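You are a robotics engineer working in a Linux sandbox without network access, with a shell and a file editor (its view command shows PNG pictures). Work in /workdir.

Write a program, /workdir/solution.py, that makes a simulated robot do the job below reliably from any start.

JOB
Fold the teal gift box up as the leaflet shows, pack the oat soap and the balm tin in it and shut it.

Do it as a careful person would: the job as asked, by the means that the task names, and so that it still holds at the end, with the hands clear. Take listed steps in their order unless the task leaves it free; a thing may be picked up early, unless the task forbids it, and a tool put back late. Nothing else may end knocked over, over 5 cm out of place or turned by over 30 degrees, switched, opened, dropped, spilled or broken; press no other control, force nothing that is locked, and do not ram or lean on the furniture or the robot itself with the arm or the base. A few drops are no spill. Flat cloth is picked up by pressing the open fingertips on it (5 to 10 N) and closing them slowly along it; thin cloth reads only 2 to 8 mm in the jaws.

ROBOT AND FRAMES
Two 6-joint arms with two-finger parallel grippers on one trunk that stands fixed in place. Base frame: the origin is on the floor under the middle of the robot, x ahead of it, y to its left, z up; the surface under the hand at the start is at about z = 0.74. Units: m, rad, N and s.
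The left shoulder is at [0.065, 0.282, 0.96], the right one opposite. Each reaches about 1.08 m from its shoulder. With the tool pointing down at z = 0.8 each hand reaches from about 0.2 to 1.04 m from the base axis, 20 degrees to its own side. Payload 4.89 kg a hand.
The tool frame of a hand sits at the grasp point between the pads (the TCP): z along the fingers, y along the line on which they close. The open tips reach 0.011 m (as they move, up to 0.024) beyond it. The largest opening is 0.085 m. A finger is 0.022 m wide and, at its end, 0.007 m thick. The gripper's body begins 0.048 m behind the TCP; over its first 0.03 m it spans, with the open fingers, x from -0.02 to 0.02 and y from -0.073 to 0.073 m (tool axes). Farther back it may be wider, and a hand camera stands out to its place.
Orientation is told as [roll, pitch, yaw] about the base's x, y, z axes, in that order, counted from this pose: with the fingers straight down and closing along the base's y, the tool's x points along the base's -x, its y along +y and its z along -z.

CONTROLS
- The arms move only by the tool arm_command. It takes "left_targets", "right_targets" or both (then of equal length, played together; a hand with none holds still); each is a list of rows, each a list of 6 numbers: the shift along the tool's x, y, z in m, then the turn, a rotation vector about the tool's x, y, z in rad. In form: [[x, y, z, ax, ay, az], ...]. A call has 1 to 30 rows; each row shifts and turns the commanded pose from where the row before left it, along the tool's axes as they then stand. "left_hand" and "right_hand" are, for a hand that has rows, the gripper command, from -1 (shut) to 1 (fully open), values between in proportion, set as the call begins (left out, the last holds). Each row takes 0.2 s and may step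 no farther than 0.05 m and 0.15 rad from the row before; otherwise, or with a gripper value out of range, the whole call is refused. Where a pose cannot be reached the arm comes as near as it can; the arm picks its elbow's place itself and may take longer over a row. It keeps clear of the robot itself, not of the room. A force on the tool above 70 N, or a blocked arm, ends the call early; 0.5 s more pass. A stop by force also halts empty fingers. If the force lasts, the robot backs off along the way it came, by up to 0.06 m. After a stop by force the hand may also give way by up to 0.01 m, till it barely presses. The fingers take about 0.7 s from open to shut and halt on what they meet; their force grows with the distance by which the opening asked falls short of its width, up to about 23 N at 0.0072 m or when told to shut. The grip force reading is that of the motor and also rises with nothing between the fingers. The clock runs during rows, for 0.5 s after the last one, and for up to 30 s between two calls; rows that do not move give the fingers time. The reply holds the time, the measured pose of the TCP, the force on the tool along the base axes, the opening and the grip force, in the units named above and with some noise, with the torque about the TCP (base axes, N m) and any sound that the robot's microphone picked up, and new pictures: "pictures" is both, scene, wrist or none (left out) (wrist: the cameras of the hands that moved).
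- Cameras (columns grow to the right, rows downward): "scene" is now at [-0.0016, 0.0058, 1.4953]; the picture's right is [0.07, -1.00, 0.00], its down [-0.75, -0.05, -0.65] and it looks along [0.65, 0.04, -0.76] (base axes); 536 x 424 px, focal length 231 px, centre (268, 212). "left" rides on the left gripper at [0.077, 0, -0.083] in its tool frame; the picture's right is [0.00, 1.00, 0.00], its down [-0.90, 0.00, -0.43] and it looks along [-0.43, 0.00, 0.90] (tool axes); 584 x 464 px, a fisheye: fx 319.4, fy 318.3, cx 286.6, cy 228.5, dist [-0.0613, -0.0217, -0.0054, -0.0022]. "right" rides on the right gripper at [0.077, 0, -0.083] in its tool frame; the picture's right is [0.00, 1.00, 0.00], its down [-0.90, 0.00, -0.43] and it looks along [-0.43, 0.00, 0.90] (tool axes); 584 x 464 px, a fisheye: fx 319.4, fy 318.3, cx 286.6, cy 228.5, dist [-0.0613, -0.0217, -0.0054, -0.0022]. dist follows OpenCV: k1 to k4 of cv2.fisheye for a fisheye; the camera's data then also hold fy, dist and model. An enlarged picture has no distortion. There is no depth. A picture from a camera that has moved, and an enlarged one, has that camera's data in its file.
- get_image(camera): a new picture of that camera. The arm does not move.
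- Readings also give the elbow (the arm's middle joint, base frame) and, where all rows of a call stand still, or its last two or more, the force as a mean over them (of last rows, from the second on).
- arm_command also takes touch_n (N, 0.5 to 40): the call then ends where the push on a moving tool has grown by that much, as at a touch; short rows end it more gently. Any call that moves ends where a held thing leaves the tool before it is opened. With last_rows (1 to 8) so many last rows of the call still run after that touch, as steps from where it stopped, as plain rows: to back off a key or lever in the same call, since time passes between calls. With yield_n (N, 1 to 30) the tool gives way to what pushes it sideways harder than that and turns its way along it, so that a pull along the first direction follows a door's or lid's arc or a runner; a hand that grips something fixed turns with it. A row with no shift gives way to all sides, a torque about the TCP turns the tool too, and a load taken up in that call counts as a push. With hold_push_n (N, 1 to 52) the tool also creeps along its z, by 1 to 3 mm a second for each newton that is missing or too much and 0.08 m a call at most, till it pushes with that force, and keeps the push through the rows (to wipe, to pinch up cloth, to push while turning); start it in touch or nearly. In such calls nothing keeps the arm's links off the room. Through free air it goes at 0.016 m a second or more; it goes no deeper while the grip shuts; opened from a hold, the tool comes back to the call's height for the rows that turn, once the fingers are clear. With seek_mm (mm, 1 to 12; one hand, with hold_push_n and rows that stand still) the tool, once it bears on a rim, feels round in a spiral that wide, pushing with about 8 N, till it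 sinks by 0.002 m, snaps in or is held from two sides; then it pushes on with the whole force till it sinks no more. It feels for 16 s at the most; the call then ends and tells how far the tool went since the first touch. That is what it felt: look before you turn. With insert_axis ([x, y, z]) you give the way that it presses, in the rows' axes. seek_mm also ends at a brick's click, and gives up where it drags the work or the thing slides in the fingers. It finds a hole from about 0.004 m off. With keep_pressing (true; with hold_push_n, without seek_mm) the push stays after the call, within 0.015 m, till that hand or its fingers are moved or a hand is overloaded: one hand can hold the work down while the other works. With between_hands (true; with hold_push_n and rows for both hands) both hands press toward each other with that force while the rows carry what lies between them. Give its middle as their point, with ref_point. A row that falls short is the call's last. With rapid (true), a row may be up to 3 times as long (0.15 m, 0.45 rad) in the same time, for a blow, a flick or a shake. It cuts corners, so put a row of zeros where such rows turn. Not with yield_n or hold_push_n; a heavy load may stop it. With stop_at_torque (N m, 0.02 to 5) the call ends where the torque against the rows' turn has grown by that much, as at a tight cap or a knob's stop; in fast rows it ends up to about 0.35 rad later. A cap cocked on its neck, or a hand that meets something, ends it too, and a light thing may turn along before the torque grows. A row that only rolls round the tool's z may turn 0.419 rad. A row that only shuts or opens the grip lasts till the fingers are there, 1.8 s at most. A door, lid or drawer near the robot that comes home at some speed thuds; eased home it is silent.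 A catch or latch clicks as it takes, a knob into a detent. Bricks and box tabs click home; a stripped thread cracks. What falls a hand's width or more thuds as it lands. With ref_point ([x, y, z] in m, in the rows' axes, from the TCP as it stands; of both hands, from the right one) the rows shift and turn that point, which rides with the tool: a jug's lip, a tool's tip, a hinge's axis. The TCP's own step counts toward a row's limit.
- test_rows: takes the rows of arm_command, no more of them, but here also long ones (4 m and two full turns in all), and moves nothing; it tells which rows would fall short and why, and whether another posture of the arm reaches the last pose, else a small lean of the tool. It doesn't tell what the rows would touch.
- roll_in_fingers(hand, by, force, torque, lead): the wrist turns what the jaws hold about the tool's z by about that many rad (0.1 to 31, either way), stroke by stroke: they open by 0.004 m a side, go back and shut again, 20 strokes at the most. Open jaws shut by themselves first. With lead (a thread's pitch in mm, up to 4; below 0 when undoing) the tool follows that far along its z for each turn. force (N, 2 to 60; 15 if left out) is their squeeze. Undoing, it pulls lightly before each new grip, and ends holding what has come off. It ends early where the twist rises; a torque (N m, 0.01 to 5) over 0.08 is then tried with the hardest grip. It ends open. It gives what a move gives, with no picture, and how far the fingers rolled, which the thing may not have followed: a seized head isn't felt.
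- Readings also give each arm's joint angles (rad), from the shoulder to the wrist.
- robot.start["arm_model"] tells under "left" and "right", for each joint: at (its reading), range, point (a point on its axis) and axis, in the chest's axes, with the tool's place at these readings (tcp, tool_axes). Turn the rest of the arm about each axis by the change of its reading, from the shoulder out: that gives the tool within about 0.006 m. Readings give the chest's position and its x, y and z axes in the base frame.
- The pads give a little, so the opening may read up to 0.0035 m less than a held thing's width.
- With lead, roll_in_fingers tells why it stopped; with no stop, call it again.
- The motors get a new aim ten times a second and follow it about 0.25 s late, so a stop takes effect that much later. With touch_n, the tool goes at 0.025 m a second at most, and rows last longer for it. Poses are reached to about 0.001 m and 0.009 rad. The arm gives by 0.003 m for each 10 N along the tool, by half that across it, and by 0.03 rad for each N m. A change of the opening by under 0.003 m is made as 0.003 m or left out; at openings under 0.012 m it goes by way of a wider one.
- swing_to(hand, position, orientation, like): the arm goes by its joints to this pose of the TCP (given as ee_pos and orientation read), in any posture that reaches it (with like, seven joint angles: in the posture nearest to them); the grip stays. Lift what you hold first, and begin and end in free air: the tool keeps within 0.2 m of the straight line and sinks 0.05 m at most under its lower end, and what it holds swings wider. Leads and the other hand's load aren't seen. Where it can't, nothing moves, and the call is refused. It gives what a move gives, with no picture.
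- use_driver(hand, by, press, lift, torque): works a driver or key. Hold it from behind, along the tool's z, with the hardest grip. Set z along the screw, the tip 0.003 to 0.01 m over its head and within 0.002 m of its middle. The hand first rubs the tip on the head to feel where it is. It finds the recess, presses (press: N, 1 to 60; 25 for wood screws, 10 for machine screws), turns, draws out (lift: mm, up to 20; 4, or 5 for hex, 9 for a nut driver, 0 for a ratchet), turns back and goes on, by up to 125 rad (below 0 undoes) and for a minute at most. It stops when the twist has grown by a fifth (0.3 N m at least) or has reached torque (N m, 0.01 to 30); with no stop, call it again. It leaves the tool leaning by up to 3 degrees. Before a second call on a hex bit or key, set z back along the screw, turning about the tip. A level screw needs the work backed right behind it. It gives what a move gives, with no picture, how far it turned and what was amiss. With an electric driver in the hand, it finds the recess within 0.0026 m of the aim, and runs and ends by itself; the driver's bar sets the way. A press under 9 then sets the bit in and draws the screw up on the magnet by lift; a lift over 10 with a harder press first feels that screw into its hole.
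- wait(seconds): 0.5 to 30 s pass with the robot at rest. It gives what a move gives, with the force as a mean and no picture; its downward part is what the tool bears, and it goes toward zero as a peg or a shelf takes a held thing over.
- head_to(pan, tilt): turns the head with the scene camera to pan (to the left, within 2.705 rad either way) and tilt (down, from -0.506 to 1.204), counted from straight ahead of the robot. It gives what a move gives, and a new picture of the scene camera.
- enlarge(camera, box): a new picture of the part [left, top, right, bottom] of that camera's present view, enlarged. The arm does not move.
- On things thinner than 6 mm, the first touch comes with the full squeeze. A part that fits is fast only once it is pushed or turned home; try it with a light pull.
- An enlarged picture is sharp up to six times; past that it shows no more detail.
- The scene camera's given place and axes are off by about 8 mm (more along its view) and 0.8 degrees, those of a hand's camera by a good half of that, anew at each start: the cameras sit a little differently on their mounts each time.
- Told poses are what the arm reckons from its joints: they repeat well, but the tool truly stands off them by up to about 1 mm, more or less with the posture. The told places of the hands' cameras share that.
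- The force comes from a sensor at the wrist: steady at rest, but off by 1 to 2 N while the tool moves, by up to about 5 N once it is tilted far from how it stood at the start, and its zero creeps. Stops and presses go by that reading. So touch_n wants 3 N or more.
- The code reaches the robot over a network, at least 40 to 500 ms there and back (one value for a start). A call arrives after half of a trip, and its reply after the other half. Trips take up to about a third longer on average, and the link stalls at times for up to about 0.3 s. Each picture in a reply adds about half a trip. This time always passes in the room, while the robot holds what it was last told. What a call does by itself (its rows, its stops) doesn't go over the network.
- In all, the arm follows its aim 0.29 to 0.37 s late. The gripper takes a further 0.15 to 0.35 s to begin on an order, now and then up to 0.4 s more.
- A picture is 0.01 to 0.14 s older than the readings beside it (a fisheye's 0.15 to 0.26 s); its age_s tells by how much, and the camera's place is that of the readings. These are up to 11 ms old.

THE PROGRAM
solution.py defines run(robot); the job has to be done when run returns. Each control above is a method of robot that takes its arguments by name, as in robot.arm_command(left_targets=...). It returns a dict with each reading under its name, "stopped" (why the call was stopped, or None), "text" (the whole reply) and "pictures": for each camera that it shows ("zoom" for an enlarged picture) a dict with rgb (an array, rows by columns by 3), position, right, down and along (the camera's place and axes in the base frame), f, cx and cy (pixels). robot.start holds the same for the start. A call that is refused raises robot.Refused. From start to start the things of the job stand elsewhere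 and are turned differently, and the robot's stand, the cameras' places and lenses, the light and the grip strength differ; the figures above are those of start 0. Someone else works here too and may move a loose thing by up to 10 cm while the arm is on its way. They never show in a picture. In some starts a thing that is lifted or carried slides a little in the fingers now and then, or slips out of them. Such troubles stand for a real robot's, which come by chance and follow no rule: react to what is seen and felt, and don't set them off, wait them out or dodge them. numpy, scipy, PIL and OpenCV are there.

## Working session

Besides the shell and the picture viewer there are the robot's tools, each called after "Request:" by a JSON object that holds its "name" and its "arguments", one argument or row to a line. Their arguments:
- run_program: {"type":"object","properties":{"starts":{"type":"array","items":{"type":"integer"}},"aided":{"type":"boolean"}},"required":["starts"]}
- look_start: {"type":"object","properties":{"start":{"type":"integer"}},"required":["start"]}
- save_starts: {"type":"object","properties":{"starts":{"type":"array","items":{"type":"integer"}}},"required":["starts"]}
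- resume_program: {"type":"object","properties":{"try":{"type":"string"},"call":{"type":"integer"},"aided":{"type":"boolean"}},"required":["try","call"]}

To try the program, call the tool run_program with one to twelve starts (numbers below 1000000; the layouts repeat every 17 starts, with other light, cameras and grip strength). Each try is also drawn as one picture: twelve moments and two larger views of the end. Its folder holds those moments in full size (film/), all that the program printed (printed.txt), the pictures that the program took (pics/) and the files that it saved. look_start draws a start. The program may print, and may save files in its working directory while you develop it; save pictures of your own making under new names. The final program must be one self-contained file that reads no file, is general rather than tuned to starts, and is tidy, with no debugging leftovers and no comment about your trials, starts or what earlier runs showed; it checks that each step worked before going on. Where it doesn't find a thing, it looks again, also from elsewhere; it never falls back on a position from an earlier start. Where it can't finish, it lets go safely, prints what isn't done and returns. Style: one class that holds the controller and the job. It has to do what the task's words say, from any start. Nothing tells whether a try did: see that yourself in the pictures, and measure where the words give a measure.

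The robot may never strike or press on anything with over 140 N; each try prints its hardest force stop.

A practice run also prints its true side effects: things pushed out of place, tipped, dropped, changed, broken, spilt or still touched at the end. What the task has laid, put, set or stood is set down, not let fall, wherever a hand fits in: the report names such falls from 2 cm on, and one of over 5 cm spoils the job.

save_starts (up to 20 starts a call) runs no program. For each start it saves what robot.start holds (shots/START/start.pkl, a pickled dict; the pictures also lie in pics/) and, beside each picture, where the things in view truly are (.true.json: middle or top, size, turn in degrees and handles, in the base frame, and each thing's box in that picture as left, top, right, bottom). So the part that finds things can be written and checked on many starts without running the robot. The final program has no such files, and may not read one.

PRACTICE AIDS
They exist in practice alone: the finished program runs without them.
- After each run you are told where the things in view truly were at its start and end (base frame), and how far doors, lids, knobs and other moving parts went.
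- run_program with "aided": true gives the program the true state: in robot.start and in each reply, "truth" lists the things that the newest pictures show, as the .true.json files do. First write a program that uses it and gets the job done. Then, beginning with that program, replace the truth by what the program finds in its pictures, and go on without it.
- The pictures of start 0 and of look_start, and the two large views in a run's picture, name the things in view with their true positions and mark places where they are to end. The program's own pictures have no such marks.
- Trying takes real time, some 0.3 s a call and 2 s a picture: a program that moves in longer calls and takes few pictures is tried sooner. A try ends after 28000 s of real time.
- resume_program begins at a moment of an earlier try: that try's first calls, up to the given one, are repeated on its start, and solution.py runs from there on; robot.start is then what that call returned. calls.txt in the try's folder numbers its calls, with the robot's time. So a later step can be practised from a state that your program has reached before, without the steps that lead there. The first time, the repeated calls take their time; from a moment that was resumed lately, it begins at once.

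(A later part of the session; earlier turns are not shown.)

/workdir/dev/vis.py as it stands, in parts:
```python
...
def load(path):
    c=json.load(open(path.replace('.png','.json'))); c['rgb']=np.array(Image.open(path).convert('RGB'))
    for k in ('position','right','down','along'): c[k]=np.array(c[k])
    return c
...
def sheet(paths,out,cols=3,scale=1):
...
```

```bash
cd /workdir/dev; cat geo.py; cat vis.py; cat sh.py; for e in e14 e15 e16 e17 e18 e19 e20 e21 e22 e23 e24 e25; do echo "## $e"; cat $e.py; done
```

```text
"""offline geometry: gripper, arm, box panels, renderer"""
import numpy as np, cv2, pickle
from scipy.spatial import cKDTree
from PIL import Image
from lib import *
def boxpts(lo,hi,res=2.5):
    ax=[np.linspace(a,b,max(2,int(np.ceil((b-a)/res))+1)) for a,b in zip(lo,hi)]
    G=np.stack(np.meshgrid(*ax,indexing='ij'),-1); m=np.ones(G.shape[:3],bool); m[1:-1,1:-1,1:-1]=False
    return G[m]
def link(a,b,r,hx):
    a,b=np.array(a,float),np.array(b,float); L=np.linalg.norm(b-a); u=(b-a)/L; n=V(-u[1],u[0])
    P=boxpts((-hx,-r,-r*.7),(hx,r,L+r*.7))
    return np.c_[P[:,0],a+P[:,1:2]*n+P[:,2:3]*u]
def cyl(a,b,r,res=4):
    a,b=np.array(a,float),np.array(b,float); L=np.linalg.norm(b-a); u=(b-a)/L
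    n=np.cross(u,V(.3,.5,.81)); n/=np.linalg.norm(n); m=np.cross(u,n); out=[]
    for t,rr in [(t,r) for t in np.arange(0,L+res,res)]+[(t,q) for t in (0,L) for q in np.arange(res,r,res)]:
        an=np.arange(0,2*np.pi,res/rr); out.append(a+u*min(t,L)+rr*(np.outer(np.cos(an),n)+np.outer(np.sin(an),m)))
    return np.vstack(out)
_gc={}
def gripper(w):
    w=round(w)
    if w in _gc: return _gc[w]
    e=-32.7+np.sqrt(57**2-(w/2-5.5)**2); h=w/2; G={}
    dj=(np.interp(w,[0,40,85],[58,64,62]),np.interp(w,[0,40,85],[-68,-78,-86]))
    for s,n in ((1,'+'),(-1,'-')):
        M=V(1,s,1)
        G['pad'+n]=boxpts((-11,h,e-38),(11,h+7,e),1.5)*M
        G['back'+n]=boxpts((-7.5,h+7,e-44),(7.5,h+13,e-7),2)*M
        G['knuck'+n]=np.vstack([link((h+7.5,e-45),(h+26,e-51),6,13),link((h+7.5,e-45),(13,-78),6.5,16)])*M
        G['coup'+n]=np.vstack([link((h+26,e-51),dj,6,13),link(dj,(35,-85),6,6)])*M
    G['body']=np.vstack([boxpts((-19,-19,-62),(19,19,-48),3),boxpts((-19,-32,-75),(19,32,-62),3),boxpts((-20,-43,-97),(20,43,-75),3),cyl((0,0,-96),(0,0,-190),39)])
    G['cam']=np.vstack([boxpts((-13,-15,-26),(13,15,0),3)@ry(-25.5).T+V(77,0,-83),cyl((70,0,-108),(38,0,-122),7)])
    G['block']=boxpts((-56,-18,-124),(-30,18,-80),3)
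    _gc[w]=G; return G
# ---- arms
AM=pickle.load(open('/workdir/shots/16/start.pkl','rb'))['arm_model']
def fk(h,q,pts=False):
    m=AM[h]; R=np.eye(3); t=V(0,0,960); P=[]
    for i in range(7):
        p=np.array(m['point'][i])*1000; P.append((R@p+t,R@np.array(m['axis'][i])))
        if i==2: continue
        a=np.array(m['axis'][i]); Q=Rot.from_rotvec(a/np.linalg.norm(a)*(q[i]-m['at'][i])).as_matrix()
        t=t+R@(p-Q@p); R=R@Q
    p=R@(np.array(m['tcp'])*1000)+t; T=R@np.array(m['tool_axes']).T
    return (p,T,P) if pts else (p,T)
def ik(h,p,R,q0=None):
    q=np.array(AM[h]['at'] if q0 is None else q0,float); lo,hi=np.array(AM[h]['range']).T
    for it in range(60):
        pp,T,P=fk(h,q,True); e=np.r_[p-pp,200*Rot.from_matrix(R@T.T).as_rotvec()]
        if np.linalg.norm(e)<.3: break
        J=np.array([np.r_[np.cross(a,pp-c),200*a] for c,a in P]).T
        dq=J.T@np.linalg.solve(J@J.T+np.eye(6)*30,e); q=np.clip(q+dq/max(1,np.abs(dq).max()/.3),lo,hi)
    return q,np.linalg.norm(e)
def armpts(h,q):
    p,T,P=fk(h,q,True); w2,a5=P[5]; w1,a4=P[4]; el=P[3][0]; z=T[:,2]; c=p-z*242
    u=(c-w2)/np.linalg.norm(c-w2); v=(w2-w1)/np.linalg.norm(w2-w1)
    return {'w3':cyl(p-z*190,c-z*58,40,6),'w2':cyl(w2-u*58,c,40,6),'w1':cyl(w1-v*55,w2,40,6),'fore':cyl(el,w1,42,8)}
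# ---- box
def mirror(poly): return [(-x,y) for x,y in poly]
PAN={'base':(None,None,None,[(-93,-54),(93,-54),(93,54),(-93,54)]),
 'FW':('base',(0,-54),(-1,0),[(-90,-54),(90,-54),(90,-116.7),(-90,-116.7)]),
 'BW':('base',(0,54),(1,0),[(-90,54),(90,54),(90,117),(-90,117)]),
 'lid':('BW',(0,117),(1,0),[(-82,117),(82,117),(82,221.5),(-82,221.5)]),
 'TF':('lid',(0,221.5),(1,0),[(-77.6,221.5),(77.6,221.5),(77.6,260),(71,275),(60,279),(-60,279),(-71,275),(-77.6,260)])}
for n,s in (('R',1),('L',-1)):
    m=(lambda p:p) if s>0 else mirror
    PAN[n+'FE']=('FW',(s*90,0),(0,-s),m([(90,-57),(135,-57),(139.3,-61),(139.3,-99.5),(114.5,-113.2),(90,-114.5)]))
    PAN[n+'BE']=('BW',(s*90,0),(0,-s),m([(90,57),(135,57),(139.3,61),(139.3,99.5),(114.5,113.2),(90,114.5)]))
    PAN[n+'OW']=('base',(s*93.3,0),(0,-s),m([(93.3,-55.3),(156.3,-55.3),(156.3,55.3),(93.3,55.3)]))
    PAN[n+'WT']=(n+'OW',(s*156.3,0),(0,-s),m([(156.3,-51.2),(163,-51.2),(163,51.2),(156.3,51.2)]))
    PAN[n+'IW']=(n+'WT',(s*163,0),(0,-s),m([(163,-51),(224,-48.2),(224,48.2),(163,51)]))
    PAN[n+'LW']=('lid',(s*82,0),(0,-s),m([(82,120),(97,123.5),(112,133),(127,150),(136,169),(136,197),(82,216)]))
def panel_T(ang):
    T={}
    for n,(par,piv,ax,poly) in PAN.items():
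        if par is None: T[n]=(np.eye(3),V(0,0,1.5)); continue
        R,t=T[par]; Q=Rot.from_rotvec(V(*ax,0)*np.radians(ang.get(n,0))).as_matrix(); p=V(*piv,0)
        T[n]=(R@Q,t+R@(p-Q@p))
    return T
def polydist(poly,P):
    A=np.array(poly,float); B=np.roll(A,-1,0); E=B-A
    D=P[:,None,:2]-A; t=np.clip((D*E).sum(-1)/(E*E).sum(-1),0,1)
    d=np.linalg.norm(D-t[...,None]*E,axis=-1).min(1); cr=E[:,0]*D[...,1]-E[:,1]*D[...,0]
    d=np.where((cr>=0).all(1)|(cr<=0).all(1),-d,d); z=np.abs(P[:,2])-1.5
    return np.where((d<0)&(z<0),np.maximum(d,z),np.hypot(np.maximum(d,0),np.maximum(z,0)))
_pp={}
def panel_pts(n,res=1.2):
    if n not in _pp:
        A=np.array(PAN[n][3]); G=np.stack(np.meshgrid(np.arange(A[:,0].min(),A[:,0].max()+res,res),np.arange(A[:,1].min(),A[:,1].max()+res,res),[0]),-1).reshape(-1,3)
        d=polydist(PAN[n][3],G); G=G[d<=0]; _pp[n]=(G,d[d<=0]>-1.2)
    return _pp[n]
def hand_parts(pose,w): return {k:P@pose[1].T+pose[0] for k,P in gripper(w).items()}
def near(hands,ang,lim=4):
    """hands: {name:(pose in box frame,w)} -> list of close pairs"""
    T=panel_T(ang); out=[]; H={h:hand_parts(*v) for h,v in hands.items()}
    for h,parts in H.items():
        for k,P in parts.items():
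            if P[:,2].min()<lim: out.append((f'{h[0]}.{k}','table',P[:,2].min()))
            for n,(R,t) in T.items():
                Q=(P-t)@R; Q=Q[np.abs(Q[:,2])<lim+1.5]
                if len(Q):
                    d=polydist(PAN[n][3],Q).min()
                    if d<lim: out.append((f'{h[0]}.{k}',n,d))
    if len(H)==2:
        a,b=H.values(); tr=cKDTree(np.vstack(list(b.values())))
        d,k=min((tr.query(P)[0].min(),k) for k,P in a.items())
        if d<25: out.append((k,'otherhand',d))
    return ' '.join(f'{a}:{b}={d:.0f}' for a,b,d in out)
def render(hands,ang,az=-60,el=30,c=(0,0,60),span=360,size=420,extra=[],label=''):
    T=panel_T(ang); Ps=[];Cs=[]
    v=V(cs(el)[0]*cs(az)[0],cs(el)[0]*cs(az)[1],cs(el)[1]); r=V(-cs(az)[1],cs(az)[0],0); u=np.cross(v,r)
    for n,(R,t) in T.items():
        G,e=panel_pts(n); sh=.55+.45*abs(R[:,2]@V(.3,-.5,.8)); col=np.tile((V(40,170,170) if R[:,2]@v>0 else V(60,190,110))*sh,(len(G),1)); col[e]=(0,50,50)
        Ps.append(G@R.T+t); Cs.append(col)
    for h,val in hands.items():
        for k,P in hand_parts(*val).items():
            b=V(220,90,90) if h[0]=='l' else V(90,110,230); b=V(240,220,60) if k[:3]=='pad' else b*{'c':.7,'b':1,'k':.85}[k[0]]
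            Ps.append(P); dd=P@v; Cs.append(np.outer(.6+.4*(dd-dd.min())/(np.ptp(dd)+1e-9),b))
    for P in extra: Ps.append(P); dd=P@v; Cs.append(np.outer(.5+.5*(dd-dd.min())/(np.ptp(dd)+1e-9),V(180,180,180)))
    P=np.vstack(Ps)-c; C=np.vstack(Cs); o=np.argsort(P@v); P,C=P[o],C[o]; k=size/span
    x=(P@r*k+size/2).astype(int); y=(size/2-P@u*k).astype(int); im=np.full((size+4,size+4,3),255,'u1'); m=(x>=0)&(x<size)&(y>=0)&(y<size); x,y,C=x[m],y[m],C[m]
    n=max(2,min(4,int(2.2*k))); dx,dy=[a.ravel() for a in np.meshgrid(range(n),range(n))]
    im[(y[:,None]+dy).ravel(),(x[:,None]+dx).ravel()]=np.repeat(C,n*n,0)
    cv2.putText(im,label,(4,14),0,.45,(200,0,0)); return im
def grid(ims,cols,out='/workdir/pics/g.png'):
    ims=ims+[np.full_like(ims[0],255)]*(-len(ims)%cols)
    Image.fromarray(np.vstack([np.hstack(ims[i:i+cols]) for i in range(0,len(ims),cols)])).save(out)
def kids(n): return [n]+[k for c,v in PAN.items() if v[0]==n for k in kids(c)]
def push(pose,w,ang,joint,amax=178):
    P=np.vstack([v for k,v in hand_parts(pose,w).items() if k not in('cam','block')]); P=P[((P-pose[0])@pose[1][:,2])>-100]
    while ang.get(joint,0)<amax:
        T=panel_T(ang); d=1
        for n in kids(joint):
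            Q=(P-T[n][1])@T[n][0]; Q=Q[np.abs(Q[:,2])<1.5]
            if len(Q): d=min(d,polydist(PAN[n][3],Q).min())
        if d>-0.3: break
        ang[joint]=ang.get(joint,0)+1
    return ang
def interp(a,b,t): return a[0]+(b[0]-a[0])*t, a[1]@Rot.from_rotvec(Rot.from_matrix(a[1].T@b[1]).as_rotvec()*t).as_matrix()
def world(pose,x,y=0): return V(x,y,740)+rz(-90)@pose[0], rz(-90)@pose[1]
def trace(path,w,ang,joint,other=None,h='right',lim=8,show=None,xs=(520,700),**view):
    ang=dict(ang); ims=[]; q={}
    for i,pose in enumerate(path):
        wi=w[i] if isinstance(w,list) else w
        if joint:
            n=1 if i==0 else int(np.linalg.norm(pose[0]-path[i-1][0])/1.5)+2
            for t in np.arange(1,n+1)/n: push(interp(path[max(i-1,0)],pose,t),wi,ang,joint)
        H={h[0]:(pose,wi)}
        if other: H['l' if h=='right' else 'r']=other
        bad=''
        for x in xs:
            if x not in q:
                for s in (0,-2,2):
                    q0=np.array(AM[h]['at']); q0[6]=s; q[x],e=ik(h,*world(pose,x),q0)
                    if e<1: break
            else: q[x],e=ik(h,*world(pose,x),q[x])
            if e>1: bad+=f' UNREACH{x}:{e:.0f}'
        txt=' '.join(t for t in near(H,ang,lim).split() if not(other and t.startswith(('l.pad','l.back') if h=='right' else ('r.pad','r.back')) and t.split(':')[1][:4] in('tabl','base')))
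        print(i,ang.get(joint),txt,bad,f'q7={q[xs[0]][6]:.1f}')
        if show and i in show: ims.append(render(H,ang,label=str(i),**view))
    return ims
import numpy as np, cv2, json
from PIL import Image
def load(path):
    c=json.load(open(path.replace('.png','.json'))); c['rgb']=np.array(Image.open(path).convert('RGB'))
    for k in ('position','right','down','along'): c[k]=np.array(c[k])
    return c
def project(c,P):
    d=np.asarray(P,float)/1000-c['position']
    x,y,z=d@c['right'],d@c['down'],d@c['along']
    if c.get('model')=='fisheye':
        r=np.hypot(x,y)+1e-12; t=np.arctan2(r,z); k=c['dist']
        td=t*(1+k[0]*t**2+k[1]*t**4+k[2]*t**6+k[3]*t**8)
        return c['cx']+c['f']*td*x/r, c['cy']+c['fy']*td*y/r
    return c['cx']+c['f']*x/z, c['cy']+c['f']*y/z
def ortho(c,O,yaw,x0,x1,y0,y1,res,z=3):
    X,Y=np.meshgrid(np.arange(x0,x1,res),np.arange(y1,y0,-res))
    a=np.radians(yaw)
    P=np.stack([O[0]+X*np.cos(a)-Y*np.sin(a),O[1]+X*np.sin(a)+Y*np.cos(a),0*X+740+z],-1)
    u,v=project(c,P)
    return cv2.remap(c['rgb'],u.astype('f4'),v.astype('f4'),cv2.INTER_CUBIC)
def sheet(paths,out,cols=3,scale=1):
    ims=[Image.open(p).convert('RGB') for p in paths]
    ims=[i.resize((int(i.width*scale),int(i.height*scale)),Image.LANCZOS) for i in ims]
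    w=max(i.width for i in ims);h=max(i.height for i in ims)
    from PIL import ImageDraw
    W=Image.new('RGB',(w*min(cols,len(ims)),h*((len(ims)+cols-1)//cols)))
    for k,im in enumerate(ims):
        ImageDraw.Draw(im).text((3,3),paths[k].split('/')[-1],fill=(255,0,0))
        W.paste(im,((k%cols)*w,(k//cols)*h))
    W.save(out)
import sys,glob
from vis import *
# usage: sh.py run cols scale patterns...
run=sorted(glob.glob('/workdir/runs/*'))[-1] if sys.argv[1]=='last' else glob.glob(f'/workdir/runs/{sys.argv[1]}*')[0]
ps=[]
for p in sys.argv[4:]: ps+=sorted(glob.glob(f'{run}/pics/{p}.png'))
sheet(ps,'/workdir/pics/s.png',int(sys.argv[2]),float(sys.argv[3]))
print(run,len(ps))
## e14
def run(robot):
    d = Job(robot); d.call('get_image',camera='scene'); d.frame_truth()
    do_bw2(d); do_fw1(d); do_fw2(d)
    d.mv(1, at_tip((250,-50,150),tool(0)))
    grip_fw(d,-1); d.look('grip'); carry(d,-1,55); press_fw(d,-1); d.look('carried'); d.frame_truth()
    do_ears(d,1)
## e15
def run(robot):
    d = Job(robot); d.call('get_image',camera='scene'); d.frame_truth()
    d.hold(-1, 5, 28, tool(0, 20, 30), high=40, depth=9)
    P = lambda p, l: at_pad(p, tool(0, l, -90), 14, Y)
    d.mv(1, [P((100, -135, 120), 40), P((65, -135, -18), 40)], w=0)
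    up = [fw_pose(65, *a) for a in ((40, 48, 38), (60, 47, 35), (80, 46, 30), (100, 46, 30), (120, 46, 30))]
    d.mv(1, [P((65, -102, -18), 40)] + [fw_pose(65, *a) for a in ((0, 48, 40), (20, 48, 40))] + up[:1], step=20)
    def cyc(tag, t, top=[]):
        d.mv(1, up + top, step=30); d.see('peak')
        while t > 0: d.dwell(min(t, 30)); t -= 30
        d.mv(1, (up + top)[::-1], step=30); d.see(tag)
    cyc('0s', 0); cyc('0s', 0); cyc('0s', 0); cyc('10s', 10); cyc('30s', 30); cyc('90s', 90)
    d.dwell(30); d.see('after30'); d.dwell(30); d.see('after60')
    cyc('150 30s', 30, [fw_pose(65, 135, 46, 30), fw_pose(65, 151, 46, 30)])
    cyc('170 30s', 30, [fw_pose(65, 135, 46, 30), fw_pose(65, 151, 46, 30), fw_pose(65, 168, 46, 30)])
## e16
def run(robot):
    d = Job(robot); d.frame_truth(); lg = d.log; d.log = lambda *a: None
    a, b = find_edge(d); yaw = np.degrees(np.arctan2(*(b - a)[::-1]))
    for i in range(2): drag(d, (a + b) / 2 + (rz(yaw) @ V(0, 30, 0))[:2], yaw)
    d.log = lg; do_bw1(d)
    d.hold(-1, 5, 28, tool(0, 20, 30), high=40, depth=9)
    P = lambda p, l: at_pad(p, tool(0, l, -90), 14, Y)
    d.mv(1, [P((100, -135, 120), 40), P((65, -135, -18), 40)], w=0)
    up = [fw_pose(65, *a) for a in ((40, 48, 38), (60, 47, 35), (80, 46, 30), (100, 46, 30), (120, 46, 30), (135, 46, 30), (151, 46, 30))]
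    d.mv(1, [P((65, -102, -18), 40)] + [fw_pose(65, *a) for a in ((0, 48, 40), (20, 48, 40))] + up[:5], step=20); d.see('120')
    d.mv(1, up[5:], step=20); d.dwell(12); d.see('peak')
    d.mv(1, up[::-1], step=30); d.see('rest')
## e17
def run(robot):
    d = Job(robot); d.call('get_image',camera='scene'); d.frame_truth()
    grip_fw(d,-1); d.look('grip'); carry(d,-1,55); press_fw(d,-1); d.look('carried')
    do_ears(d,1); side_roll(d,1)
## e18
def run(robot):
    d = Job(robot); d.call('get_image',camera='scene'); d.frame_truth(); d.last=['right']
    d.cmd['left']=d.W(*mirror_pose(grip_pose(-6,wall=88)))
    for i in range(4):
        d.up(1,-4,step=2); d.look('down')
    d.mv(1, [d.here(1)] * 4, w=40); d.look('open')
## e19
def run(robot):
    d = Job(robot); d.call('get_image',camera='scene'); d.frame_truth()
    do_bw3(d)
    grip_fw(d,-1); carry(d,-1,55); press_fw(d,-1); d.look('carried')
    do_ears(d,1); side_roll(d,1)
## e20
def run(robot):
    d = Job(robot); d.call('get_image',camera='scene'); d.frame_truth(); d.last=['right']
    d.cmd['left']=d.W(*mirror_pose(grip_pose(-6,wall=88)))
    r=d.mv(1, [at_pad((95.3, -3, 30), tool(-90), 10, X)] * 4, w=0); print({k:v for k,v in r.items() if not k.startswith(('left','right','truth','chest','text'))}); print([l for l in r['text'].split('\n') if not l.startswith(('left','right','chest'))][:6])
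    d.mv(1, [d.here(1)] * 4, w=30); d.up(1,50); d.look('up')
    d.mv(1,[at_tip((90,10,80),tool(-90))]*3,w=0)
    for z in (66,63,60):
        d.mv(1,at_tip((90,10,z),tool(-90)),step=3); d.look(f'z{z}')
    d.dwell(8); d.up(1,30); d.look('rel')
    R=tool(0,20,30)
    d.mv(1,[at_tip((200,20,120),R),at_tip((200,110,120),R),at_tip((70,105,100),R)]); d.look('behind')
    for y in (75,65,58):
        d.mv(1,at_tip((70,y,100),R),step=4); d.look(f'y{y}')
    d.mv(1,[at_tip((70,105,100),R),at_tip((200,110,120),R)]); d.look('rel')
## e21
def run(robot):
    d = Job(robot); d.call('get_image',camera='scene'); d.frame_truth(); d.last=['right']
    d.cmd['left']=d.W(*mirror_pose(grip_pose(-6,wall=85)))
    nudge(d,1); side_roll(d,1)
## e22
def run(robot):
    d = Job(robot); d.call('get_image',camera='scene'); d.frame_truth(); d.last=['right']; s=1
    d.cmd['left']=d.W(*mirror_pose(grip_pose(-6,wall=88)))
    def P(l, w, z=9):
        R = TS(l); p, R = at_pad((95.3, -3, z + 38), R, w, X, depth=38); return p, R
    d.mv(s, [P(-4, 40, 20), P(-8, 40)], w=40, step=8); d.look('low')
    for w in (32, 24, 0):
        d.mv(s, [P(-8, max(w, 15))] * 4, w=w); d.look(f'w{w}')
    d.mv(s, [P(-4, 12), P(0, 10)]); d.look('upright')
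    for z in (6, 3):
        d.mv(s, [P(0, 10, z)] * 2); d.look(f'z{z}')
    d.mv(s, [d.here(s)] * 4, w=30)
    d.up(s, 110); d.look('up')
## e23
def run(robot):
    d = Job(robot); d.call('get_image',camera='scene'); d.frame_truth(); d.last=['right']; s=1
    d.cmd['left']=d.W(*mirror_pose(grip_pose(-6,wall=88)))
    seat(d,1); free_fw(d,-1); d.look('free'); d.frame_truth()
    grip_fw(d,1,88); press_fw(d,1,88); do_ears(d,-1); side_roll(d,-1); seat(d,-1); free_fw(d,1); d.look('done')
## e24
def run(robot):
    d = Job(robot); d.call('get_image',camera='scene'); d.frame_truth(); d.last=['right']
    d.mv(1,(V(260,-50,170),tool(-60)))
    pack(d,-1,'oat soap',46,18,0,42,-18); d.mv(-1,(V(260,-50,170),tool(-60)))
    pack(d,1,'balm tin',48,25,-6,27,-6); d.frame_truth()
    grip_fw(d,-1,88); press_fw(d,-1,88); do_wing(d,1); d.mv(1,(V(230,-50,190),tool(-40))); free_fw(d,-1)
    grip_fw(d,1,88); press_fw(d,1,88); do_wing(d,-1); d.mv(-1,(V(230,-50,190),tool(-40))); free_fw(d,1); d.look('wings')
## e25
def run(robot):
    d = Job(robot); d.call('get_image',camera='scene'); d.frame_truth(); d.last=['right']
    d.angles = lambda a=d.angles: ' '.join(t for t in a().split() if t[1:3] not in ('FE','BE','IW','OW','WT'))
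    crease_flap(d); shut_lid(d)
```

View /workdir/start0/pics/000_scene.png

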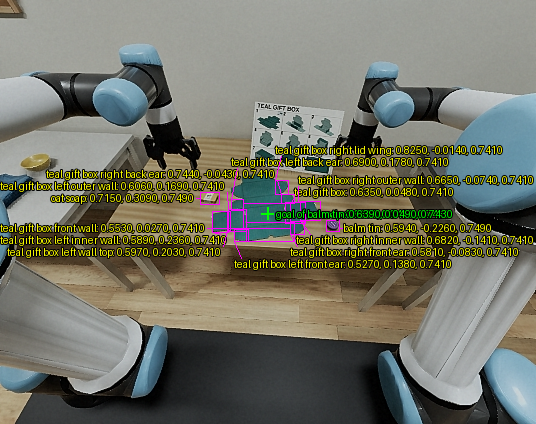

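```bash
cd /workdir/dev; cat m2.py; cat t2.py; cat t3.py; ls ../runs | tail -8; ls ../runs/042*/ ; cat ../shots/13/pics/000_scene.true.json | head -c 2500
```

```text
from vis import *
from scipy.optimize import least_squares
from scipy.spatial.transform import Rotation as Rot
from scipy.ndimage import map_coordinates
O=np.array([625,-59.]); 
import json
t={x['name']:x for x in json.load(open('/workdir/shots/13/pics/000_scene.true.json'))['things']}
v=np.array(t['teal gift box right inner wall']['pivot'])-t['teal gift box left inner wall']['pivot']; yaw0=np.degrees(np.arctan2(v[1],v[0])); print(yaw0)
cams=[load(f'/workdir/runs/003_start13/pics/{n}_right.png') for n in('003','006','009','011')]
# half outline as separate line segments (x0,y0,x1,y1), outward normal on the right
S=[(14,-113.5,86,-113.5),(93,-112,111,-111),(116,-109.5,135,-98),(137.5,-94,137.5,-63),(141,-54,154,-54),(159,-50,220,-47),(223,-44,223,-40),(223,-15,223,15),(223,40,223,44),(220,47,159,50),(154,54,141,54),(137.5,63,137.5,94),(135,98,116,109.5),(111,111,99,112),
(97,124,110,133),(114,138,124,151),(127,156,132,170),(134,177,134,194),(130,198,86,214),(78,226,77,258),(75,267,68,274),(60,277,0,277)]
S=np.array(S,float); n=len(S)
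def cam2(c,m):
    R=np.array([c['right'],c['down'],c['along']]).T; c=dict(c); c['position']=c['position']+R@m[:3]/1000
    R=R@Rot.from_rotvec(m[3:6]/300).as_matrix(); c['right'],c['down'],c['along']=R.T; return c
def pts(x,si,t,sg,off=0):
    a,b=S[si,:2],S[si,2:]; d=b-a; nn=np.c_[d[:,1],-d[:,0]]/np.linalg.norm(d,axis=1)[:,None]
    o=x[9:].reshape(n,2)[si]; p=a+d*t[:,None]+nn*(o[:,0]*(1-t)+o[:,1]*t+off)[:,None]; p[:,0]*=sg
    A=np.radians(yaw0+x[8]/4); return np.c_[O[0]+x[6]+p[:,0]*np.cos(A)-p[:,1]*np.sin(A),O[1]+x[7]+p[:,0]*np.sin(A)+p[:,1]*np.cos(A),0*t+743]
si=np.concatenate([[i]*max(3,int(np.hypot(*(s[2:]-s[:2]))/1.5)) for i,s in enumerate(S)]); t=np.concatenate([np.linspace(0,1,(si==i).sum()) for i in range(n)])
si=np.r_[si,si]; t=np.r_[t,t]; sg=np.repeat([1,-1],len(t)//2)
x=np.zeros(9+2*n)
for it,rng in enumerate((9,6,4,3.5,3.5,3.5)):
    obs=[]
    for c in cams:
        im=c['rgb'].astype(float); ch=im[...,0]; tl=(im[...,2]-im[...,0])/(im.sum(-1)+30); cc=cam2(c,x)
        offs=np.arange(-rng,rng+.01,.25); uv=np.array([project(cc,pts(x,si,t,sg,o)) for o in offs])
        pr=map_coordinates(ch,[uv[:,1],uv[:,0]],order=1); tt=map_coordinates(tl,[uv[:,1],uv[:,0]],order=1)
        ok=(tt[0]>.12)&(tt[-1]<-.05)&(pr[-1]-pr[0]>50)
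        k=np.argmax(pr>(pr[:2].mean(0)+pr[-2:].mean(0))/2,0); j=np.arange(len(t))
        u=uv[k,:,j]; nn=uv[-1].T-uv[0].T; tg=np.array(project(cc,pts(x,si,t+.01,sg))).T-np.array(project(cc,pts(x,si,t,sg))).T; nn=np.c_[tg[:,1],-tg[:,0]]; nn/=np.linalg.norm(nn,axis=1)[:,None]
        obs.append((ok,u,nn))
    def res(x):
        P=pts(x,si,t,sg); r=[((np.array(project(cam2(c,x),P)).T-u)*nn).sum(1)[ok] for c,(ok,u,nn) in zip(cams,obs)]
        return np.concatenate(r+[x[:6]/10,x[6:9]*(.5,3,.5),x[9:]*(2 if it<2 else .05)])
    r=least_squares(res,x,loss='soft_l1',f_scale=.4); x=r.x; print(it,np.median(np.abs(r.fun)).round(2),len(r.fun),x[:9].round(1))
for s,o in zip(S,x[9:].reshape(n,2)):
    d=s[2:]-s[:2]; nn=np.array([d[1],-d[0]])/np.linalg.norm(d); print((s[:2]+nn*o[0]).round(1),(s[2:]+nn*o[1]).round(1))
ims=[]
for c,(x0,x1,y0,y1) in ((cams[1],(60,245,-125,125)),(cams[3],(-160,0,40,290))):
    res_=.25; im=np.ascontiguousarray(ortho(cam2(c,x),O+x[6:8],yaw0+x[8]/4,x0,x1,y0,y1,res_))
    T=lambda p:(int((p[0]-x0)/res_),int((y1-p[1])/res_))
    for xx in range(x0,x1,10):
        for yy in range(y0//10*10,y1,10): cv2.circle(im,T((xx,yy)),1,(255,0,0))
    for xx in range(x0,x1,20): cv2.putText(im,str(xx),T((xx,y0+2)),0,.4,(255,0,0))
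    for yy in range(y0//20*20,y1,20): cv2.putText(im,str(yy),T((x0+1,yy)),0,.4,(255,0,0))
    ims.append(im)
Image.fromarray(np.hstack(ims)).save('/workdir/pics/m.png')
from geo import *
exec(open('job.py').read())
for x,y in ((515,0),(570,0),(690,0),(570,-100),(570,100)):
    q=None; out=[]
    for a in (0,20,40,60,70,80,88,96):
        q,e=ik('right',*world(flap_pinch(0,-5,a+5,w=3),x,y),q); A=armpts('right',q)
        if a>=60: out.append(f"{a}: "+' '.join(f"{k}:z{v[:,2].min()-740:.0f}@x{v[v[:,2].argmin(),0]:.0f}" for k,v in A.items() if k in('w1','fore'))+f' q5={q[5]:.1f}')
    print(x,y,' | '.join(out))
from geo import *
exec(open('job.py').read())
M=mirror_pose
import geo
_n=geo.near
geo.near=lambda *a:' '.join(t for t in _n(*a).split() if not(t.startswith('l.') and ('FW' in t or ':LIW' in t)))
def lift(a,l,w=80): return at_pad(swing((97,54,1.5),Y,145,a,1.5),ry(15)@tool(0,l,90),w,Y)
ss=(M(at_tip((20,-30,5),tool(0,10,0),56)),56)
p=lift(1.5,15); print('lift'); trace([(p[0]+Y*25,p[1]),p]+[lift(a,15) for a in (10,30,50,70,85,97)],80,{'BW':8},'BW',ss,lim=8,xs=(460,630,650))
def push_path(peak=157):
    out=[]
    for a in (38,50,62,74,86,100,115,130,142,peak):
        c,n=cs(a); lean=np.interp(a,[45,80,150],[66,55,15]); t=np.interp(a,[45,90],[46,35]); R=tool(np.interp(a,[60,150],[t,0]),lean,t)
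        out.append(touch(swing((50,54,1.5),Y,50,a,1.5),R,V(0,n,-c)))
    return out
print('push'); trace(push_path(),0,{'BW':45,'FW':85},'BW',(M(at_tip((185,0,5),FLAP_HOLD,80)),80),lim=10,xs=(460,650))
035_start13
036_start13
037_start13
038_start13
039_start13
040_start13
041_start13
042_start13
calls.txt
film
film.png
pics
printed.txt
solution.py
{"time_s": 0.0, "things": [{"name": "teal gift box", "centre": [0.625, -0.059, 0.741], "size": [0.186, 0.108, 0.003], "yaw": -86.0, "tilt": 0, "foot_top_z": [0.74, 0.743], "box": [225, 256, 273, 285]}, {"name": "oat soap", "centre": [0.769, 0.23, 0.749], "size": [0.074, 0.046, 0.019], "yaw": -104.0, "tilt": 0, "foot_top_z": [0.74, 0.759], "box": [170, 248, 190, 259]}, {"name": "teal gift box inside", "top": [0.629, -0.059, 0.743], "size": [0.142, 0.081], "yaw": -86.0}, {"name": "balm tin", "centre": [0.658, -0.347, 0.749], "size": [0.048, 0.048, 0.019], "yaw": -82.0, "tilt": 0, "foot_top_z": [0.74, 0.759], "box": [305, 248, 316, 259]}, {"name": "teal gift box left inner wall", "centre": [0.61, 0.134, 0.741], "handles": [[0.608, 0.157, 0.741]], "moves": "turns", "axis": [1.0, 0.08, 0.0], "pivot": [0.612, 0.103, 0.741], "now": 0.0, "shut_open": [90.0, 0.0], "box": [193, 269, 210, 292]}, {"name": "teal gift box right inner wall", "centre": [0.64, -0.253, 0.741], "handles": [[0.641, -0.276, 0.741]], "moves": "turns", "axis": [-1.0, -0.08, 0.0], "pivot": [0.637, -0.222, 0.741], "now": 0.0, "shut_open": [90.0, 0.0], "box": [281, 251, 302, 271]}, {"name": "teal gift box left wall top", "centre": [0.612, 0.1, 0.741], "moves": "turns", "axis": [1.0, 0.08, 0.0], "pivot": [0.613, 0.097, 0.741], "now": 0.0, "shut_open": [90.0, 0.0], "box": [208, 268, 212, 289]}, {"name": "teal gift box right wall top", "centre": [0.637, -0.219, 0.741], "moves":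 "turns", "axis": [-1.0, -0.08, 0.0], "pivot": [0.637, -0.215, 0.741], "now": 0.0, "shut_open": [90.0, 0.0]}, {"name": "teal gift box left outer wall", "centre": [0.615, 0.065, 0.741], "moves": "turns", "axis": [1.0, 0.08, 0.0], "pivot": [0.618, 0.034, 0.741], "now": -0.0, "shut_open": [90.0, 0.0], "box": [210, 265, 228, 289]}, {"name": "teal gift box left back ear", "centre": [0.7, 0.061, 0.741], "handles": [[0.695, 0.078, 0.741]], "moves": "turns", "axis": [1.0, 0.08, 0.0], "pivot": [0.704, 0.037, 0.741], "now": 0.0, "shut_open": [90.0, 0.0], "box": [213, 254, 225, 266]}, {"name": "teal gift box right outer wall", "centre": [0.634, -0.184, 0.741], "moves": "turns", "axis": [-1.0, -0.08, 0.0], "pivot": [0.632, -0.152, 0.741], "now": -0.0, "shut_open": [90.0, 0.0], "box": [266, 253, 287, 275]}, {"name": "teal gift box right front ear", "centre": [0.55, -0.179, 0.741], "handles": [[0.555, -0.197, 0.741]], "moves": "turns", "axis": [-1.0, -0.08, 0.0], "pivot": [0.546, -0.156, 0.741], "now": -0.0, "shut_open": [90.0, 0.0], "box": [
```

View /workdir/runs/042_start13/film.png

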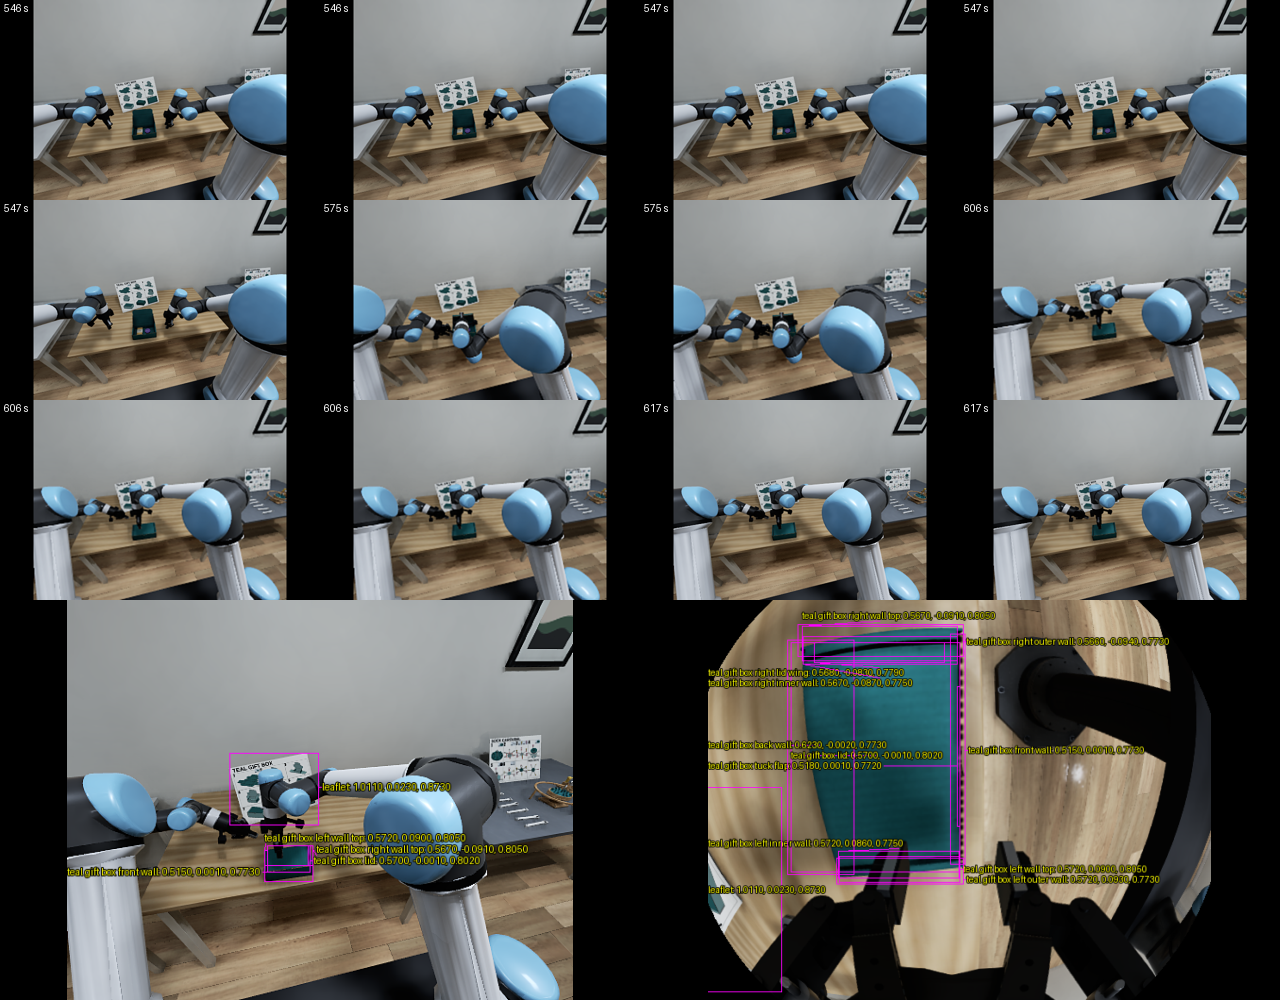

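```bash
cd /workdir/dev; cat lay.py; ls ../pics; cat ../runs/042*/printed.txt | cut -c1-220 | head -30; python3 - <<'E'
import json
for n in range(17):
    t={x['name']:x for x in json.load(open(f'/workdir/shots/{n}/pics/000_scene.true.json'))['things']}
    o=[(k,[round(v*1000) for v in t[k]['centre'][:2]],t[k].get('yaw')) for k in t if not k.startswith('teal gift box ') and 'centre' in t[k]]
    print(n,o)
E
```

```text
from geo import *
from vis import *
import json
ims=[]
for n in range(17):
    c=load(f'/workdir/shots/{n}/pics/000_scene.png'); T=json.load(open(f'/workdir/shots/{n}/pics/000_scene.true.json')); T=T if isinstance(T,list) else T['things']; T={t['name']:t for t in T}
    im=ortho(c,(0,0),-90,-850,850,350,1300,4.0,0)
    px=lambda x,y:(int((850-y)/4),int((1300-x)/4))
    for y in range(-800,801,200): cv2.line(im,px(350,y),px(380,y),(255,0,0))
    for x in range(400,1300,200): cv2.line(im,px(x,850),px(x,820),(255,0,0))
    s=f'{n}'
    for k in ('teal gift box','oat soap','balm tin','leaflet'):
        if k in T: x,y=np.array(T[k]['centre'][:2])*1000; cv2.circle(im,px(x,y),4,(255,0,255),1); s+=f" {k.split()[-1]}({x:.0f},{y:.0f},{T[k]['yaw']:.0f})"
    print(s,[k for k in T if not k.startswith(('teal','oat','balm','leaf'))],T.get('leaflet',{}).get('size')); cv2.putText(im,str(n),(4,14),0,.5,(255,0,0)); ims.append(im)
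grid(ims,3)
all.png
g.png
leaf.png
m.png
o.png
s.png
[7] pinch: R(-0,51,206) F(-1,1,1) w3  BW=90 FW=89 LLW=91 RLW=86 |(0,0,2) y-93 t0
  ! 8 {'the right forearm leant on something, up to 68 N': '', 'hardest press of base, trunk or arm so far': '42 N', 'stops so far': 1}
[9] bent: R(1,23,170) F(-5,-1,0) w3 stopped in row 13 (right hand): the arm was bl BW=88 FW=89 LLW=91 RLW=86 TF=92 |(1,7,2) y-92 t1
  ! 10 {'the right forearm leant on something, up to 7 N': '', 'hardest press of base, trunk or arm so far': '42 N', 'stops so far': 1}
  ! 11 {'the right forearm leant on something, up to 8 N': '', 'hardest press of base, trunk or arm so far': '42 N', 'stops so far': 1}
  ! 12 {'hardest press of base, trunk or arm so far': '42 N', 'stops so far': 1}
  ! 13 {'hardest press of base, trunk or arm so far': '42 N', 'stops so far': 1}
[14] rel: R(-0,-30,213) F(-3,1,1) w30  BW=90 FW=89 LLW=91 lid=3 RLW=86 TF=53 |(-1,6,1) y-93 t0
  ! 15 {'hardest press of base, trunk or arm so far': '42 N', 'stops so far': 1}
  ! 16 {'hardest press of base, trunk or arm so far': '42 N', 'stops so far': 1}
  ! 17 {'hardest press of base, trunk or arm so far': '42 N', 'stops so far': 1}
  ! 18 {'hardest press of base, trunk or arm so far': '42 N', 'stops so far': 1}
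[19] stop: L(-66,73,51) F(5,5,1) w0  BW=90 FW=89 LLW=91 lid=3 RLW=86 TF=53 |(-0,3,1) y-92 t0
  ! 20 {'hardest press of base, trunk or arm so far': '42 N', 'stops so far': 1}
  ! 21 {'hardest press of base, trunk or arm so far': '42 N', 'stops so far': 1}
[22] 0/100: R(-25,37,184) F(1,-0,4) w45  BW=90 FW=89 LLW=91 lid=8 RLW=86 TF=91 |(-0,3,1) y-92 t0
  ! 23 {'hardest press of base, trunk or arm so far': '42 N', 'stops so far': 1}
[24] 30/110: R(-25,-3,150) F(-0,-1,6) w45  BW=91 FW=89 LLW=91 lid=34 RLW=87 TF=104 |(-1,4,1) y-92 t0
  ! 25 {'hardest press of base, trunk or arm so far': '42 N', 'stops so far': 1}
[26] 50/118: R(-26,-22,122) F(-1,-3,4) w45  BW=91 FW=89 LLW=91 lid=54 RLW=88 TF=112 |(-1,4,1) y-92 t0
  ! 27 {'hardest press of base, trunk or arm so far': '42 N', 'stops so far': 1}
[28] entered: R(-25,-34,100) F(-2,-2,3) w45  BW=91 FW=89 LLW=91 lid=65 RLW=88 TF=112 |(-1,5,1) y-92 t0
  ! 29 {'hardest press of base, trunk or arm so far': '42 N', 'stops so far': 1}
[30] 76: R(-25,-25,108) F(0,0,4) w44  BW=91 FW=89 LLW=91 lid=74 RLW=89 TF=102 |(-1,3,1) y-92 t0
  ! 31 {'hardest press of base, trunk or arm so far': '42 N', 'stops so far': 1}
[32] down: R(-25,-33,90) F(0,0,4) w44  BW=91 FW=89 LLW=91 lid=91 RLW=89 TF=89 |(-1,-3,1) y-92 t0
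  ! 33 {'hardest press of base, trunk or arm so far': '42 N', 'stops so far': 1}
  ! 34 {'hardest press of base, trunk or arm so far': '42 N', 'stops so far': 1}
  ! 35 {'hardest press of base, trunk or arm so far': '42 N', 'stops so far': 1}
[36] off: R(-25,-34,160) F(0,1,0) w44  BW=91 FW=89 LLW=91 lid=91 RLW=89 TF=89 |(-1,-3,1) y-92 t0
0 [('teal gift box', [635, 48], -76.0), ('oat soap', [715, 309], 82.0), ('balm tin', [594, -226], 32.0)]
1 [('teal gift box', [781, -38], 97.0), ('oat soap', [730, 273], -83.0), ('balm tin', [654, -319], 116.0)]
2 [('teal gift box', [751, -61], -58.0), ('oat soap', [823, 315], 169.0), ('balm tin', [784, -420], -17.0)]
3 [('teal gift box', [607, 72], -122.0), ('oat soap', [835, 294], 167.0), ('balm tin', [736, -237], 42.0)]
4 [('teal gift box', [794, 13], 46.0), ('oat soap', [821, 349], -71.0), ('balm tin', [705, -275], -135.0)]
5 [('teal gift box', [708, 60], -96.0), ('oat soap', [799, 409], -53.0), ('balm tin', [663, -238], -10.0)]
6 [('teal gift box', [664, -5], 67.0), ('oat soap', [601, 225], -53.0), ('balm tin', [717, -369], -147.0)]
7 [('teal gift box', [747, -127], -58.0), ('oat soap', [791, 344], 28.0), ('balm tin', [735, -386], -60.0)]
8 [('teal gift box', [763, 70], -48.0), ('oat soap', [810, 407], -165.0), ('balm tin', [721, -202], -149.0)]
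9 [('teal gift box', [731, 87], -157.0), ('oat soap', [713, 389], -112.0), ('balm tin', [628, -284], -92.0)]
10 [('teal gift box', [676, -154], -40.0), ('oat soap', [782, 267], 169.0), ('balm tin', [587, -351], 59.0)]
11 [('teal gift box', [728, 119], -74.0), ('oat soap', [607, 388], -78.0), ('balm tin', [770, -168], -34.0)]
12 [('teal gift box', [684, -56], -74.0), ('oat soap', [820, 281], -22.0), ('balm tin', [919, -249], -51.0)]
13 [('teal gift box', [625, -59], -86.0), ('oat soap', [769, 230], -104.0), ('balm tin', [658, -347], -82.0)]
14 [('teal gift box', [719, 5], 74.0), ('oat soap', [678, 362], 166.0), ('balm tin', [610, -336], 110.0)]
15 [('teal gift box', [686, 82], -103.0), ('oat soap', [843, 288], -70.0), ('balm tin', [653, -281], 107.0)]
16 [('teal gift box', [628, -134], -57.0), ('oat soap', [576, 99], -44.0), ('balm tin', [637, -394], 87.0)]
```

```bash
cd /workdir/dev; ls ../runs/034*/pics/*.png | xargs -n1 basename | tr '\n' ' '; echo; ls ../runs/038*/pics/*.png | xargs -n1 basename | tr '\n' ' '; echo; ls ../runs/039*/pics/*.png | xargs -n1 basename | tr '\n' ' '; cat ../runs/034*/pics/$(ls ../runs/034*/pics | grep json | grep -v true | sed -n 3p)
```

```text
077_scene.png 085_zoom.png 088_zoom.png 091_zoom.png 101_zoom.png 104_zoom.png 107_zoom.png 109_zoom.png 114_zoom.png 117_zoom.png 120_zoom.png 122_zoom.png 127_zoom.png 130_zoom.png 134_zoom.png 136_zoom.png 138_zoom.png 140_zoom.png 142_zoom.png 144_zoom.png 147_zoom.png 149_zoom.png 151_zoom.png 153_zoom.png 156_zoom.png 
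175_zoom.png 176_scene.png 179_zoom.png 181_zoom.png 185_zoom.png 197_zoom.png 204_zoom.png 209_zoom.png 214_zoom.png 216_zoom.png 219_zoom.png 222_zoom.png 225_zoom.png 227_zoom.png 232_zoom.png 
234_zoom.png 235_scene.png 246_zoom.png 249_zoom.png 251_zoom.png 262_zoom.png 265_zoom.png 267_zoom.png 275_zoom.png 277_zoom.png 279_zoom.png 284_zoom.png 295_zoom.png 297_zoom.png 300_zoom.png 304_zoom.png 309_zoom.png {"position": [0.0063, -0.0195, 1.5137], "right": [-0.2026, -0.9793, -0.0003], "down": [-0.5958, 0.1235, -0.7936], "along": [0.7772, -0.1606, -0.6084], "f": 1204.4, "cx": 450.2, "cy": -149.8, "age_s": 0.036}
```

```bash
cd /workdir/dev; python3 - <<'E'
from vis import *
r='/workdir/runs/'
sheet([r+'034_start13/pics/091_zoom.png',r+'034_start13/pics/101_zoom.png',r+'034_start13/pics/122_zoom.png',r+'038_start13/pics/185_zoom.png',r+'039_start13/pics/251_zoom.png',r+'039_start13/pics/309_zoom.png'],'/workdir/pics/s.png',3,1)
E
```

```text
(no output)
```

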